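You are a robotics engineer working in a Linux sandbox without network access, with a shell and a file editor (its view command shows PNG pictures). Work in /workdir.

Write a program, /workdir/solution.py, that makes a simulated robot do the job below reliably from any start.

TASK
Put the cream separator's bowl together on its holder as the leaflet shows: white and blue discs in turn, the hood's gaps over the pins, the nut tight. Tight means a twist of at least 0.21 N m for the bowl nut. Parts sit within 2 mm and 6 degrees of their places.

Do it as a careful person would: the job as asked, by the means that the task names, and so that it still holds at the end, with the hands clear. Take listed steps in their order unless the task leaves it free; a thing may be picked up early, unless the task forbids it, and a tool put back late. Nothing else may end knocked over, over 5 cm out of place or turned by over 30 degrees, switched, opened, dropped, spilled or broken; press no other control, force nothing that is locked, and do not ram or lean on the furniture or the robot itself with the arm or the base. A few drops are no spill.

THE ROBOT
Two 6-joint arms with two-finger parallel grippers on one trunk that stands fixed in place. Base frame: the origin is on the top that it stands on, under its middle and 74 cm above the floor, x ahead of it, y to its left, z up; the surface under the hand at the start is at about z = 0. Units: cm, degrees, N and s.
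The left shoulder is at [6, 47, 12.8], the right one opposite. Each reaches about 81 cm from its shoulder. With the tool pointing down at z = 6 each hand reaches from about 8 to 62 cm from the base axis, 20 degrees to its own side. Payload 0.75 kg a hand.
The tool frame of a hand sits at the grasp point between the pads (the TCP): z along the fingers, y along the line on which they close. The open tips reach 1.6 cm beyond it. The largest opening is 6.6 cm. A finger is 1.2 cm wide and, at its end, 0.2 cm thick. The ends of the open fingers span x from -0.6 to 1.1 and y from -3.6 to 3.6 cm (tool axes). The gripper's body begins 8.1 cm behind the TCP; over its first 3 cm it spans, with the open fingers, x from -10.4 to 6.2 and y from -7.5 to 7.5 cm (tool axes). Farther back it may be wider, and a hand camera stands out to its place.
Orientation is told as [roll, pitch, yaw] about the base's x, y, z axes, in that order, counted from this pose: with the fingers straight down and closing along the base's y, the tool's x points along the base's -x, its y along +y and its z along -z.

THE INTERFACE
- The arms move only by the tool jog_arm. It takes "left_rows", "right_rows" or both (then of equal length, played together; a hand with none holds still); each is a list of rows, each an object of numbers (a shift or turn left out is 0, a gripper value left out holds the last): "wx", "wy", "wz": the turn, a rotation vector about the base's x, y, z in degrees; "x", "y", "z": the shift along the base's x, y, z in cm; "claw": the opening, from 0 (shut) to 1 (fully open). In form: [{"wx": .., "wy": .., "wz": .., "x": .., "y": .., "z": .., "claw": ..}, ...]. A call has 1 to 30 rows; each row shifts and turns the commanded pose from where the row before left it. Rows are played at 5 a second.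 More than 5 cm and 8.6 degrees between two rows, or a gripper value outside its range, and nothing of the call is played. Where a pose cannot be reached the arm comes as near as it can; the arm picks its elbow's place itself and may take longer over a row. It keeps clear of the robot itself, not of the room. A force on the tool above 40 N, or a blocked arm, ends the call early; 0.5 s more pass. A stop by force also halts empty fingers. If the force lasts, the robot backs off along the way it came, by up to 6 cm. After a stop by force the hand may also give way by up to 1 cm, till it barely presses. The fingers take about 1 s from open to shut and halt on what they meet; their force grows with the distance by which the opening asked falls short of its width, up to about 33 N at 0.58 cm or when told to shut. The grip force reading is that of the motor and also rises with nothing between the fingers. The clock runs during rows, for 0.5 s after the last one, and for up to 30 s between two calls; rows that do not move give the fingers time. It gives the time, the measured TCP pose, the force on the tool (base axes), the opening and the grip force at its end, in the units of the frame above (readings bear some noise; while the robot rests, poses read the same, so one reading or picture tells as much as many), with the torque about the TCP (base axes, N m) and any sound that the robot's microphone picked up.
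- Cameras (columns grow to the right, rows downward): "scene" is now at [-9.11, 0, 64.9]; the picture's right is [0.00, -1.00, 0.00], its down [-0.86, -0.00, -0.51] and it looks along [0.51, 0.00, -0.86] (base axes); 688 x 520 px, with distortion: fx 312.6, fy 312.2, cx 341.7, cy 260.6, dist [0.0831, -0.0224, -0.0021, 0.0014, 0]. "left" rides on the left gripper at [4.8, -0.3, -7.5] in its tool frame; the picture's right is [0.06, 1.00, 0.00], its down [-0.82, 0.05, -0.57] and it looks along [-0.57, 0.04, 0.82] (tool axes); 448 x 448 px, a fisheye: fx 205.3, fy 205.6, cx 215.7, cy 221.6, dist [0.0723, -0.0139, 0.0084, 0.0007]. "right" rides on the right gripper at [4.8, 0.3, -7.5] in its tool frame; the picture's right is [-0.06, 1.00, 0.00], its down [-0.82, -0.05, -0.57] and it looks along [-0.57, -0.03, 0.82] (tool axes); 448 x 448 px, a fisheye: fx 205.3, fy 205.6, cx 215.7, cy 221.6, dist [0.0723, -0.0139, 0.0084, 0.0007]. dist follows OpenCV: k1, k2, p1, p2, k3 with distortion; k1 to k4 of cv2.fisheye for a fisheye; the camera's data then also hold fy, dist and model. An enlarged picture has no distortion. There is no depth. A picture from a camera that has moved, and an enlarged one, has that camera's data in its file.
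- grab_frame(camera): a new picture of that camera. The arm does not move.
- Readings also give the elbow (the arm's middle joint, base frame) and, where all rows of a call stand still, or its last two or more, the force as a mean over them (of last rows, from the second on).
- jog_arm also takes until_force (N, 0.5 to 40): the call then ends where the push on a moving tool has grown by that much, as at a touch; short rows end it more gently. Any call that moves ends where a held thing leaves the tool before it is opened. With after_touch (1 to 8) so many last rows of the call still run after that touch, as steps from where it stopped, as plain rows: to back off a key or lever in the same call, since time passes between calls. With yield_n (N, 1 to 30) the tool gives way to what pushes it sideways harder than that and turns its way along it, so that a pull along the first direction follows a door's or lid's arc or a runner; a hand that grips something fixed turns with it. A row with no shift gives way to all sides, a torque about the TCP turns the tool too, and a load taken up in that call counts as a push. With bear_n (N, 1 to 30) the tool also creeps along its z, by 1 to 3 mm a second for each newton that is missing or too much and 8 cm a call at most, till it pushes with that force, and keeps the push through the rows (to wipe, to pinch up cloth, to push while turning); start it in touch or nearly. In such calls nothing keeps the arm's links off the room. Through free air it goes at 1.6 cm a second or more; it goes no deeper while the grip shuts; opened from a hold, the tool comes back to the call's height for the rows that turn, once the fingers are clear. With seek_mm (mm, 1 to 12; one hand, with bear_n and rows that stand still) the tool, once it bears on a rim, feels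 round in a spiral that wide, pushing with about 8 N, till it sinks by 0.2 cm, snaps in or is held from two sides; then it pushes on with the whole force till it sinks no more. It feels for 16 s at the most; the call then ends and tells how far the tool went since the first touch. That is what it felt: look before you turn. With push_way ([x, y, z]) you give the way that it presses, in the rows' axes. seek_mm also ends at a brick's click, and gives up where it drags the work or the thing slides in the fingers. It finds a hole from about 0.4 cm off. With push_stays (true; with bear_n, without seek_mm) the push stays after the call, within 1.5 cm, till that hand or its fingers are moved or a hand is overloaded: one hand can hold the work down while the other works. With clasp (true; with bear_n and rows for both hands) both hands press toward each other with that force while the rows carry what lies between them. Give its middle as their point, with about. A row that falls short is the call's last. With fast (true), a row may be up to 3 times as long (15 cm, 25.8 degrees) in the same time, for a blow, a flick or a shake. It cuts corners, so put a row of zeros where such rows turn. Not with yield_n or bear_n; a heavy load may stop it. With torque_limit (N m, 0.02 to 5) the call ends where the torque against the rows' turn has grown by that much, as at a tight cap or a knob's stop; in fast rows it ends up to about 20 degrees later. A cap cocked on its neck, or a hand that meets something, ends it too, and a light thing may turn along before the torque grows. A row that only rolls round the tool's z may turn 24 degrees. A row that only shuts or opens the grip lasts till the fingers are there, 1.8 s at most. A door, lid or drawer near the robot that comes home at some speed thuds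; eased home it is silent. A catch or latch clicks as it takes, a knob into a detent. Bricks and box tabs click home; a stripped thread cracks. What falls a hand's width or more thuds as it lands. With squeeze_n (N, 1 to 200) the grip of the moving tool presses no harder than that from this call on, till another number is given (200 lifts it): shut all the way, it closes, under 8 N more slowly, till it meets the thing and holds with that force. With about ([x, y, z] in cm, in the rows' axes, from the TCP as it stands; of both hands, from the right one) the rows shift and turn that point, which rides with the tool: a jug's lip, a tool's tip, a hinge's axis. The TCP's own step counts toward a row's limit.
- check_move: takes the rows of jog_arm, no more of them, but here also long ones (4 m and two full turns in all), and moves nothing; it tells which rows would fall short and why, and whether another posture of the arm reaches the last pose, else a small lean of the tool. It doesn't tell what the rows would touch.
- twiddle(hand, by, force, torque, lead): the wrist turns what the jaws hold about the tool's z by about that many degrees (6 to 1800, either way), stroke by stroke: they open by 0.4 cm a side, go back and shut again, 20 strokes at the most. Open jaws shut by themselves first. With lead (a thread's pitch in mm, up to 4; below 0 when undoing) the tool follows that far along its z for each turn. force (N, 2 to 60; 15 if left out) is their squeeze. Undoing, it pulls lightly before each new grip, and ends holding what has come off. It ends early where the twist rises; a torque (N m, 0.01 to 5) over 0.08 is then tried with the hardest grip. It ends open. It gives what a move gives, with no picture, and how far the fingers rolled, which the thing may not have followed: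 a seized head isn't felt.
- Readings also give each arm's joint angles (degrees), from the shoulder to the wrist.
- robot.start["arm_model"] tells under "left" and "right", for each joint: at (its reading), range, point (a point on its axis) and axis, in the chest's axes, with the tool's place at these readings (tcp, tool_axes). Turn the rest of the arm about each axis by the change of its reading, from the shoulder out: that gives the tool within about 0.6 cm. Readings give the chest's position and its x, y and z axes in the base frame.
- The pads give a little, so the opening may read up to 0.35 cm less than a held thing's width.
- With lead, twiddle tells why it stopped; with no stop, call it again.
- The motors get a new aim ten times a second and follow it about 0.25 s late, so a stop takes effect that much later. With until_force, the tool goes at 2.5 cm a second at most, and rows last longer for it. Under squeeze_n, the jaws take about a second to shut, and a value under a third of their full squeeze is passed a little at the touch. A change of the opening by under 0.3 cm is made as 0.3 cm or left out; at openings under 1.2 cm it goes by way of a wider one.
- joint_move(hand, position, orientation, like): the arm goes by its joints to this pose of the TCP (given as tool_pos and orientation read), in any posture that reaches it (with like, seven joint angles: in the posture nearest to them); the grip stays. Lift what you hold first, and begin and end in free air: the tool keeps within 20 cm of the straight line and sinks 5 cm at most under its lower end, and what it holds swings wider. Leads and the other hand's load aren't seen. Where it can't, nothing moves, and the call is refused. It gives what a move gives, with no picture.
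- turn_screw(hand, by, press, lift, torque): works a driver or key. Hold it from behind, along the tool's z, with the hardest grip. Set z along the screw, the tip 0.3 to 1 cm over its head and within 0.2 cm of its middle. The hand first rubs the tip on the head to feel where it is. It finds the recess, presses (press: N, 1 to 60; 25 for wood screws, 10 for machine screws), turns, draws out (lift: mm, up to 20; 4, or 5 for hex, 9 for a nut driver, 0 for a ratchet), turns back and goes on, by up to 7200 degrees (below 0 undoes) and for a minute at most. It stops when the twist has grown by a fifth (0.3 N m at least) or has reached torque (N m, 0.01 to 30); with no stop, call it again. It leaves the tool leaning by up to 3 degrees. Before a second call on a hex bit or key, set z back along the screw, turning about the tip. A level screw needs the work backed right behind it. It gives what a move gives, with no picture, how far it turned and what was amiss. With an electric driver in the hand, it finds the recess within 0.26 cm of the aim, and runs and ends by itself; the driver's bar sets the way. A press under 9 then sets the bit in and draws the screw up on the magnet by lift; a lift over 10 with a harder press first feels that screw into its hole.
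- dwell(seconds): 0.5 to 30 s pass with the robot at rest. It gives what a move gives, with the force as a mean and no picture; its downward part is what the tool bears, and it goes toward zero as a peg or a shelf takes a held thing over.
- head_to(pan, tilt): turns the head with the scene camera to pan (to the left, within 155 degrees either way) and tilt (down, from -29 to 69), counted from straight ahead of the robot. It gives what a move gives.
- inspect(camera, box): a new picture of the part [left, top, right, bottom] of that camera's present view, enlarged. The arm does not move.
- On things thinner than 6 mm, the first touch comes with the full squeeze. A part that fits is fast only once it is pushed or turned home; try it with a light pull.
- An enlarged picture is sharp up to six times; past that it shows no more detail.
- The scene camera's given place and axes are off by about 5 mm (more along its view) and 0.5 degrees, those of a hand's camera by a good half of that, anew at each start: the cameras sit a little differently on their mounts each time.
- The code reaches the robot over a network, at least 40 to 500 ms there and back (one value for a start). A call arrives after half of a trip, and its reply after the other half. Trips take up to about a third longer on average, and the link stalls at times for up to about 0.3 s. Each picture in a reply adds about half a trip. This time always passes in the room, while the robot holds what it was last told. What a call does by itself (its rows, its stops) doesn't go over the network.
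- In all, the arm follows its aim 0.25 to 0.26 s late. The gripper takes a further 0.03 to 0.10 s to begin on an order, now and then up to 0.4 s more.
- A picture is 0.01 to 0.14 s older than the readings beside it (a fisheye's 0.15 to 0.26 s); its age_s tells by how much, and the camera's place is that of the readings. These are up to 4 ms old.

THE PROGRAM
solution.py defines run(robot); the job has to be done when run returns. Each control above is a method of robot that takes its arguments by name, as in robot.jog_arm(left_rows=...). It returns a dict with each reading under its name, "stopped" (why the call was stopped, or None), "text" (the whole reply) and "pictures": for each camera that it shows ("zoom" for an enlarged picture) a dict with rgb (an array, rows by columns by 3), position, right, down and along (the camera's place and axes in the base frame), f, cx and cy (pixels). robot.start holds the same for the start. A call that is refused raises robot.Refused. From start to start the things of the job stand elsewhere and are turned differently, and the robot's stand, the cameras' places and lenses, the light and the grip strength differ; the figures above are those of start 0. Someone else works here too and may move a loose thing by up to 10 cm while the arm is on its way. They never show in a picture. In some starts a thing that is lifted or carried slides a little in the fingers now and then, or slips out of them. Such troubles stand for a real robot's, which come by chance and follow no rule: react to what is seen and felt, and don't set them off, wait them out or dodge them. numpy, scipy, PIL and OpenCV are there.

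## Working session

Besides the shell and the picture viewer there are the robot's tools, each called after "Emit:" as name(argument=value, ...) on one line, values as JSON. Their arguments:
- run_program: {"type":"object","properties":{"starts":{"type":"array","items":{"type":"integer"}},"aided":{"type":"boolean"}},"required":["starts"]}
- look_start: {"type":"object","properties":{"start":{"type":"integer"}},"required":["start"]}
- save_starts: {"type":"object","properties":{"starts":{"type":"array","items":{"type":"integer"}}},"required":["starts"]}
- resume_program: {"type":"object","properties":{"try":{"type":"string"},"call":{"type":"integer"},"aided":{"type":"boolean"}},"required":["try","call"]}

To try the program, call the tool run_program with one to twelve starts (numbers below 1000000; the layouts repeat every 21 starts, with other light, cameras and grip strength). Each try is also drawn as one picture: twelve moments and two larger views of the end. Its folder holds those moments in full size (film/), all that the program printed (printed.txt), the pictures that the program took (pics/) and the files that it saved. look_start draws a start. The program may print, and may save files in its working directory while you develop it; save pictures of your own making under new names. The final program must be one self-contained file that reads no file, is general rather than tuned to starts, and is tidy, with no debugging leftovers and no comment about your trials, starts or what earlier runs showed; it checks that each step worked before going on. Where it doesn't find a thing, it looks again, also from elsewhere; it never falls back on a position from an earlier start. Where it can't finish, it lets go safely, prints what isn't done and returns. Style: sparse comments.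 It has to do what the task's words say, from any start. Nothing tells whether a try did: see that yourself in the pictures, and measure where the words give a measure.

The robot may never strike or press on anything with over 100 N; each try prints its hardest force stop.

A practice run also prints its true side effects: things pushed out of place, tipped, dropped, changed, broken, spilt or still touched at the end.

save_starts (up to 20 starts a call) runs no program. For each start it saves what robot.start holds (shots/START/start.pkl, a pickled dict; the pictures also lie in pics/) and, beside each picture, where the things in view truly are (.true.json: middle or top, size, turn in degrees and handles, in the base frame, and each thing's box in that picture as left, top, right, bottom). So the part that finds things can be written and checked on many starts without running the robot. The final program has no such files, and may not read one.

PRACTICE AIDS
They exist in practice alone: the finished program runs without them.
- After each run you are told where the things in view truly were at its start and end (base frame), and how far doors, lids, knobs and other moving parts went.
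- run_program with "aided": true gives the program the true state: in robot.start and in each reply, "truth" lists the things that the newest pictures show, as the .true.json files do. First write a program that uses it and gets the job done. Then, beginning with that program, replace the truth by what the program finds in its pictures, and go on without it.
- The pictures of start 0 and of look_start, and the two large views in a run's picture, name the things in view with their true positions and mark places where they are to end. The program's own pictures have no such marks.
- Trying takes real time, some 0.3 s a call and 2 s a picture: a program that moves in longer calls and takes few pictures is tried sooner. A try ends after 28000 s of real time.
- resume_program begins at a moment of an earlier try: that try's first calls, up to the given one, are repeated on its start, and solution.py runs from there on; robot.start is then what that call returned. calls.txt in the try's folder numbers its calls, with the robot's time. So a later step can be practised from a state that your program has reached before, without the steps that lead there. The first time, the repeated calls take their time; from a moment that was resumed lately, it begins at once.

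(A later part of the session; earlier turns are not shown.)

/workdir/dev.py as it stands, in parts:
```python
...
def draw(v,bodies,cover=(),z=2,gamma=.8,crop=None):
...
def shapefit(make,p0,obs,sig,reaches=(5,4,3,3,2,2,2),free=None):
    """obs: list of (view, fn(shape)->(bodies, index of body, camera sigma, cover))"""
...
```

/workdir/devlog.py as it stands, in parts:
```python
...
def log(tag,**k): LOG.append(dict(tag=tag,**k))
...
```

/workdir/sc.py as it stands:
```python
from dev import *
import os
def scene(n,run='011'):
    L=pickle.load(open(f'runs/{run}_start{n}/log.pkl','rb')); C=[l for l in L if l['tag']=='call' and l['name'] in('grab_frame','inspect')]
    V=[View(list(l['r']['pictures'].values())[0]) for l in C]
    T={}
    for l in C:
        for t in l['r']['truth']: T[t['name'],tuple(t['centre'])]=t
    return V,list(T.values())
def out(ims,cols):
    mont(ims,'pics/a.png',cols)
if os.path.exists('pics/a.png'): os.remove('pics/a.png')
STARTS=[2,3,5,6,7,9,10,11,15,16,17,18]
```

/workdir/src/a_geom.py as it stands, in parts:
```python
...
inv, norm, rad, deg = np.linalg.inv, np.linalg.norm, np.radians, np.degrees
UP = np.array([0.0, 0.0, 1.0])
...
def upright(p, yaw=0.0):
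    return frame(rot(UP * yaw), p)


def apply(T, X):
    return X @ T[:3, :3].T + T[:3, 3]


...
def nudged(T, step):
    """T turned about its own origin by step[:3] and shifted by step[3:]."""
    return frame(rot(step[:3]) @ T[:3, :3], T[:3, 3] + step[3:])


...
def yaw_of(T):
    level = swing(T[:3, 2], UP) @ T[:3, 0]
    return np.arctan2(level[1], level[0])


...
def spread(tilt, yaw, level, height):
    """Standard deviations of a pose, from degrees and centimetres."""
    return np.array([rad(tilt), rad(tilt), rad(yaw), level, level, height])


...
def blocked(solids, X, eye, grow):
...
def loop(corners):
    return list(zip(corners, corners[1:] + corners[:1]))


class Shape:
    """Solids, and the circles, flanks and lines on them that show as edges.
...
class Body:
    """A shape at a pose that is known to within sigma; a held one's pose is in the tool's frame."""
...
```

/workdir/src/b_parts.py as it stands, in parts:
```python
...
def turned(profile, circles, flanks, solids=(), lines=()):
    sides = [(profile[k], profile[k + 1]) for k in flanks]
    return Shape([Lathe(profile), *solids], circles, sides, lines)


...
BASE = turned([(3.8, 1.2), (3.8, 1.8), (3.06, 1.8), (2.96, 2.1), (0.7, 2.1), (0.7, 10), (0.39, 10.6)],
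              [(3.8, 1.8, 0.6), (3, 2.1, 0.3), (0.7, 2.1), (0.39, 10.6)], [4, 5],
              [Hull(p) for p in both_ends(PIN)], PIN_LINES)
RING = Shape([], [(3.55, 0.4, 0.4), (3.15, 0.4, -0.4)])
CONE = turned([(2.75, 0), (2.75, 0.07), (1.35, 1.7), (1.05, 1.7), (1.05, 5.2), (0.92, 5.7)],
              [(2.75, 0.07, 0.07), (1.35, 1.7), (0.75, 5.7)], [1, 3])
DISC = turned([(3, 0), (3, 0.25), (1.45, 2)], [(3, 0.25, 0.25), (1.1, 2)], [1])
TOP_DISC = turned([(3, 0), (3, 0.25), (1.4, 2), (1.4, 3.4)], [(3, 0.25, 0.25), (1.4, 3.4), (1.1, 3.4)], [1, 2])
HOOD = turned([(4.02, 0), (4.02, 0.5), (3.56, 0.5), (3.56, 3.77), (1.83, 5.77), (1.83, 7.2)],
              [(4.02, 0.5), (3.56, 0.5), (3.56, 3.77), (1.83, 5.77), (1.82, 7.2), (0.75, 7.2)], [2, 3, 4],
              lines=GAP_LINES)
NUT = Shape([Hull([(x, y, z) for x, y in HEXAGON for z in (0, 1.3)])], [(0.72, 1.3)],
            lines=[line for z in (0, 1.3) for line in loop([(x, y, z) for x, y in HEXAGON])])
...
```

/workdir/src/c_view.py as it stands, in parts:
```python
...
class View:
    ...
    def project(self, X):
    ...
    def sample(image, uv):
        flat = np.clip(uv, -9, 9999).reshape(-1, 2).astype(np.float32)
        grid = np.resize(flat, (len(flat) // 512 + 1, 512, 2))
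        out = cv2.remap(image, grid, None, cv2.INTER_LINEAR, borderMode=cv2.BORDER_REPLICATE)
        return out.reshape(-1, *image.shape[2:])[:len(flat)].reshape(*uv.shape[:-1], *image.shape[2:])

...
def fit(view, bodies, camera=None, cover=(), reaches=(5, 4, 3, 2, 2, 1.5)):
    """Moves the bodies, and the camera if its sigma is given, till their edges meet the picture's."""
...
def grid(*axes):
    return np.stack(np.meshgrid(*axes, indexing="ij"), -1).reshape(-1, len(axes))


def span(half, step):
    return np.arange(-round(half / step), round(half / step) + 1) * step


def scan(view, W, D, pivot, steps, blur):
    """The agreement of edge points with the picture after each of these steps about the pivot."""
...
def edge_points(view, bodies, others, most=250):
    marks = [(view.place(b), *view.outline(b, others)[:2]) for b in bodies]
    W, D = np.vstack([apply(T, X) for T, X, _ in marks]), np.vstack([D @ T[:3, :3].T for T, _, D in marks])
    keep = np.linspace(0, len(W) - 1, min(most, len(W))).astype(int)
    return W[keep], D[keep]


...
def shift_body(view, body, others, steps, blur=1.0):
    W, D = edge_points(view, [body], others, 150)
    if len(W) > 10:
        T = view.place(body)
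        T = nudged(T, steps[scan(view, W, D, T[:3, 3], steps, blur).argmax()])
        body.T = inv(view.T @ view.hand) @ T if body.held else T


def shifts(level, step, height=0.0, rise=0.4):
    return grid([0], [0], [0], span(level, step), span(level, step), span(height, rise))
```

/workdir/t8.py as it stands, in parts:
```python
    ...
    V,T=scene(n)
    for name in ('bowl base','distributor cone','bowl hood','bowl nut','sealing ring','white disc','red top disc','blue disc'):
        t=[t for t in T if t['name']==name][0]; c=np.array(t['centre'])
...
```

View /workdir/pics/a.png

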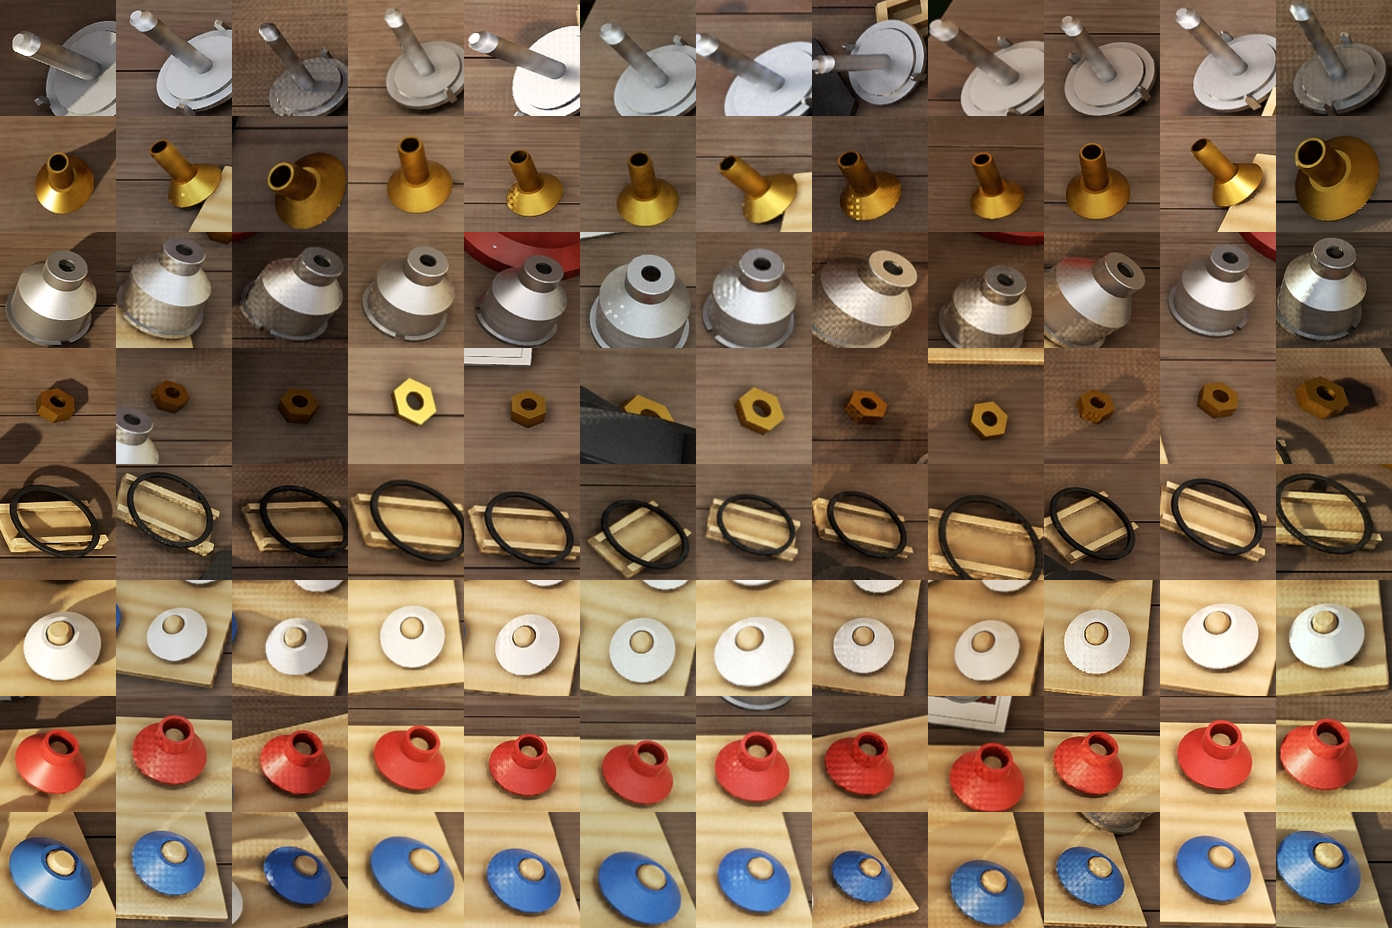

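```bash
cd /workdir; cat > t9.py <<'E'
from sc import *
SH={'bowl base':(BASE,5.3),'distributor cone':(CONE,2.85),'bowl hood':(HOOD,3.6),'bowl nut':(NUT,.65),'white disc':(DISC,1),'red top disc':(TOP_DISC,1.7),'blue disc':(DISC,1)}
pts={'bowl base':[(2,1.8+.3)],'distributor cone':[(2,.9),(1.05,3)],'bowl hood':[(2.7,4.8),(3.56,2.5),(1.4,7.2)],'bowl nut':[(1.15,1.3)],'white disc':[(2.2,1.1)],'red top disc':[(2.2,1.1)],'blue disc':[(2.2,1.1)],'sealing ring':[(3.35,.4)]}
SH['sealing ring']=(RING,.2)
def ch(c): c=np.log(c+6); return np.stack([c[...,0]-c[...,1],c[...,2]-c[...,1],c.mean(-1)],-1)
for n in STARTS:
    V,T=scene(n); tab=ch(V[0].sample(V[0].soft,V[0].project(grid(np.arange(5,50,1.),np.arange(-45,45,1.),[0]))))
    m=np.median(tab,0); s=f'{n:2d} tab {m} {np.percentile(tab[:,1],[25,75])-m[1]}'
    for name,(sh,h) in SH.items():
        t=[t for t in T if t['name']==name][0]; c=np.array(t['centre'])
        v=max(V[1:7],key=lambda v:min(*v.project(c),*(np.array(v.rgb.shape[1::-1])-v.project(c))))
        b=Body(sh,upright(c-UP*h,rad(t['yaw'])),spread(8,3,.5,.3)); shift_body(v,b,[],shifts(1.5,.1)); fit(v,[b])
        a=np.arange(0,6.28,.2); X=np.vstack([np.c_[r*np.cos(a),r*np.sin(a),z+0*a] for r,z in pts[name]]); X=X[~blocked(sh.solids,X,apply(inv(b.T),v.T[:3,3]),-.15)]
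        col=ch(v.sample(v.soft,v.project(apply(b.T,X))))-m
        s+=' '+name[-6:].replace(' ','')[:4]+'%5.2f%6.2f%5.1f'%tuple(np.median(col,0))
    print(s)
E
python3 t9.py
```

```text
 2 tab [ 0.26 -0.3   4.5 ] [-0.05  0.04] lbas-0.23  0.29  0.3 rcon 0.22 -0.99 -0.5 lhoo-0.14  0.15  0.2 wlnu 0.33 -1.17 -0.7 edis-0.21  0.20  0.8 pdis 0.79  0.00  0.0 edis-0.52  0.57  0.1 grin-0.09  0.01 -1.0
 3 tab [ 0.18 -0.18  4.59] [-0.05  0.03] lbas-0.19  0.20  0.7 rcon 0.18 -0.71 -0.5 lhoo-0.07  0.04  0.2 wlnu 0.41 -1.21 -1.0 edis-0.17  0.16  0.7 pdis 0.82 -0.03 -0.1 edis-0.53  0.53  0.2 grin-0.10  0.08 -0.9
 5 tab [ 0.22 -0.23  4.72] [-0.04  0.05] lbas-0.15  0.19 -0.0 rcon 0.32 -0.99 -1.3 lhoo-0.10  0.11 -0.4 wlnu 0.27 -1.17 -1.2 edis-0.18  0.19  0.6 pdis 0.91 -0.03 -0.3 edis-0.61  0.74 -0.3 grin-0.10  0.15 -1.8
 6 tab [ 0.21 -0.25  4.82] [-0.03  0.02] lbas-0.14  0.16  0.3 rcon 0.25 -0.91 -0.7 lhoo-0.09  0.11  0.0 wlnu-0.10 -0.46  0.4 edis-0.18  0.19  0.7 pdis 0.84 -0.04 -0.2 edis-0.58  0.59  0.0 grin-0.07  0.06 -1.2
 7 tab [ 0.21 -0.21  4.7 ] [-0.03  0.02] lbas-0.19  0.19  0.8 rcon 0.16 -0.72 -0.5 lhoo-0.06  0.12 -0.2 wlnu 0.17 -0.97 -0.5 edis-0.17  0.16  0.8 pdis 0.87 -0.04 -0.2 edis-0.58  0.59  0.1 grin-0.12  0.12 -1.1
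 9 tab [ 0.16 -0.19  4.66] [-0.03  0.03] lbas-0.18  0.19  0.5 rcon 0.22 -0.84 -0.8 lhoo-0.17  0.18  0.5 wlnu 0.00 -0.18 -0.6 edis-0.18  0.16  0.7 pdis 0.86 -0.03 -0.2 edis-0.63  0.59  0.1 grin-0.10  0.09 -1.2
10 tab [ 0.19 -0.2   4.73] [-0.04  0.02] lbas-0.21  0.23  0.7 rcon 0.17 -0.62 -0.5 lhoo-0.15  0.18  0.2 wlnu 0.05 -0.79  0.1 edis-0.18  0.16  0.8 pdis 0.83 -0.00 -0.1 edis-0.63  0.59  0.2 grin-0.09  0.08 -1.0
11 tab [ 0.22 -0.19  4.5 ] [-0.06  0.03] lbas-0.21  0.21  0.5 rcon 0.29 -0.88 -1.1 lhoo-0.06 -0.06  0.6 wlnu 0.37 -1.22 -0.4 edis-0.17  0.13  0.8 pdis 0.96 -0.08 -0.1 edis-0.53  0.54  0.2 grin-0.02  0.00 -1.0
15 tab [ 0.3  -0.32  4.35] [-0.07  0.04] lbas-0.22  0.25  0.8 rcon 0.22 -0.80 -0.6 lhoo-0.14  0.16  0.2 wlnu 0.04 -0.78  0.2 edis-0.22  0.20  1.0 pdis 0.83  0.00  0.1 edis-0.59  0.62  0.3 grin-0.13  0.11 -0.7
16 tab [ 0.26 -0.26  4.49] [-0.05  0.03] lbas-0.14  0.17  0.5 rcon 0.27 -0.94 -0.7 lhoo-0.05  0.02  0.1 wlnu 0.26 -1.13 -0.5 edis-0.21  0.18  0.9 pdis 0.84 -0.08 -0.0 edis-0.60  0.60  0.1 grin-0.11  0.11 -1.1
17 tab [ 0.22 -0.21  4.83] [-0.04  0.02] lbas-0.17  0.19  0.4 rcon 0.20 -0.75 -0.6 lhoo-0.12  0.14 -0.1 wlnu 0.21 -1.07 -0.6 edis-0.18  0.16  0.7 pdis 0.83 -0.04 -0.2 edis-0.63  0.60  0.0 grin-0.11  0.12 -1.0
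18 tab [ 0.19 -0.24  4.53] [-0.06  0.06] lbas-0.09  0.14  0.2 rcon 0.28 -1.03 -0.9 lhoo-0.08  0.11  0.0 wlnu 0.27 -1.27 -0.9 edis-0.20  0.19  0.8 pdis 0.77 -0.07  0.0 edis-0.47  0.53  0.2 grin-0.06 -0.02 -1.0
```

```bash
cd /workdir; cat > t7.py <<'E'
from sc import *
print({t['name']:t['size'] for n in (2,3) for t in scene(n)[1] if 'rest' in t['name']})
def sep(p):
    r0,z0,r1,z1,r2,z2,r3,z3,r4=p
    prof=[(r0,0),(r0,z0),(6.3,z0+1.5),(5.2,z1-6),(r1,z1-6),(r1,z1),(3,z1),(3,z2),(r2,z2),(r3,z3)]
    return turned(prof,[(r0,z0),(r1,z1),(r2,z2),(r3,z3),(r4,z3)],[8])
p0=[8.6,1,7.2,17.5,10,23.5,11.8,32,11.2]
obs=[]
for n in (6,7,2,10,11,15):
    V,T=scene(n); v=V[-1]
    b=Body(sep(p0),upright([59,-50,0]),spread(0,0,2,0))
    shift_body(v,b,[],shifts(14,.3),3); obs.append((v,[b],[0],None,[]))
p,d=shapefit(sep,p0,obs,[1]*9,(10,8,6,6,4,4,3,3,2,2),free=[3,4]); print(p,d)
for o in obs: print(o[1][0].p,o[1][0].support)
ims=[draw(o[0],o[1],z=1) for o in obs[:2]]
def leaf(p):
    w,x,z,z0=p; c=[(w,0,z0),(-w,0,z0),(-w,x,z),(w,x,z)]
    return Shape([],lines=loop(c))
p0=[21,13.4,26.5,.2]; obs=[]
for n in (9,7,2,10,11,15):
    V,T=scene(n); v=V[0]; best=None
    for yaw in np.arange(-120,-59,4):
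        b=Body(leaf(p0),upright([50,0,0],rad(yaw)),spread(0,3,2,0)); W,D=edge_points(v,[b],[],100); st=grid([0],[0],[0],span(10,.5),span(20,.5),[0]); sc=scan(v,W,D,b.p,st,1.5)
        if best is None or sc.max()>best[0]: b.T=nudged(b.T,st[sc.argmax()]); best=sc.max(),b
    obs.append((v,[best[1]],[0],None,[]))
p,d=shapefit(leaf,p0,obs,[.01,1,1,.1],(6,5,4,3,3,2,2),free=[2,3,4]); print(p,d)
for o in obs: print(o[1][0].p,deg(yaw_of(o[1][0].T)),o[1][0].support)
out(ims+[draw(o[0],o[1],z=1)[:516] for o in obs[:2]],2)
E
python3 t7.py
```

```text
{'ring rest': [8.0, 4.4, 1.3], 'bowl rest': [6.4, 5.2, 2.0]}
[ 8.82  1.28  7.39 17.05  9.79 23.57 11.97 32.14 11.24] [0.09 0.65 0.07 0.49 0.1  0.42 0.12 0.34 0.11]
[ 61.06 -59.39   0.  ] 0.3706896551724138
[ 64.79 -48.07   0.  ] 0.727735368956743
[ 65.   -52.21  -0.  ] 0.5482233502538071
[ 65.53 -42.32   0.  ] 0.45758354755784064
[ 60.13 -57.28   0.  ] 0.7080103359173127
[ 63.   -42.62  -0.  ] 0.5318066157760815
[21.01 14.08 26.51  0.48] [0.01 0.11 0.05 0.07]
[ 43.23 -17.34   0.  ] -76.17756988770903 0.6153846153846154
[55.15  7.87  0.  ] -91.49139070116355 0.8490566037735849
[52.05  5.14 -0.  ] -77.0423967140658 0.8855421686746988
[48.93 10.03  0.  ] -75.2274529245648 0.8354430379746836
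[48.89 -8.89  0.  ] -91.04069695537014 0.7777777777777778
[44.25 -0.03  0.  ] -99.89685187213749 0.7965116279069767
```

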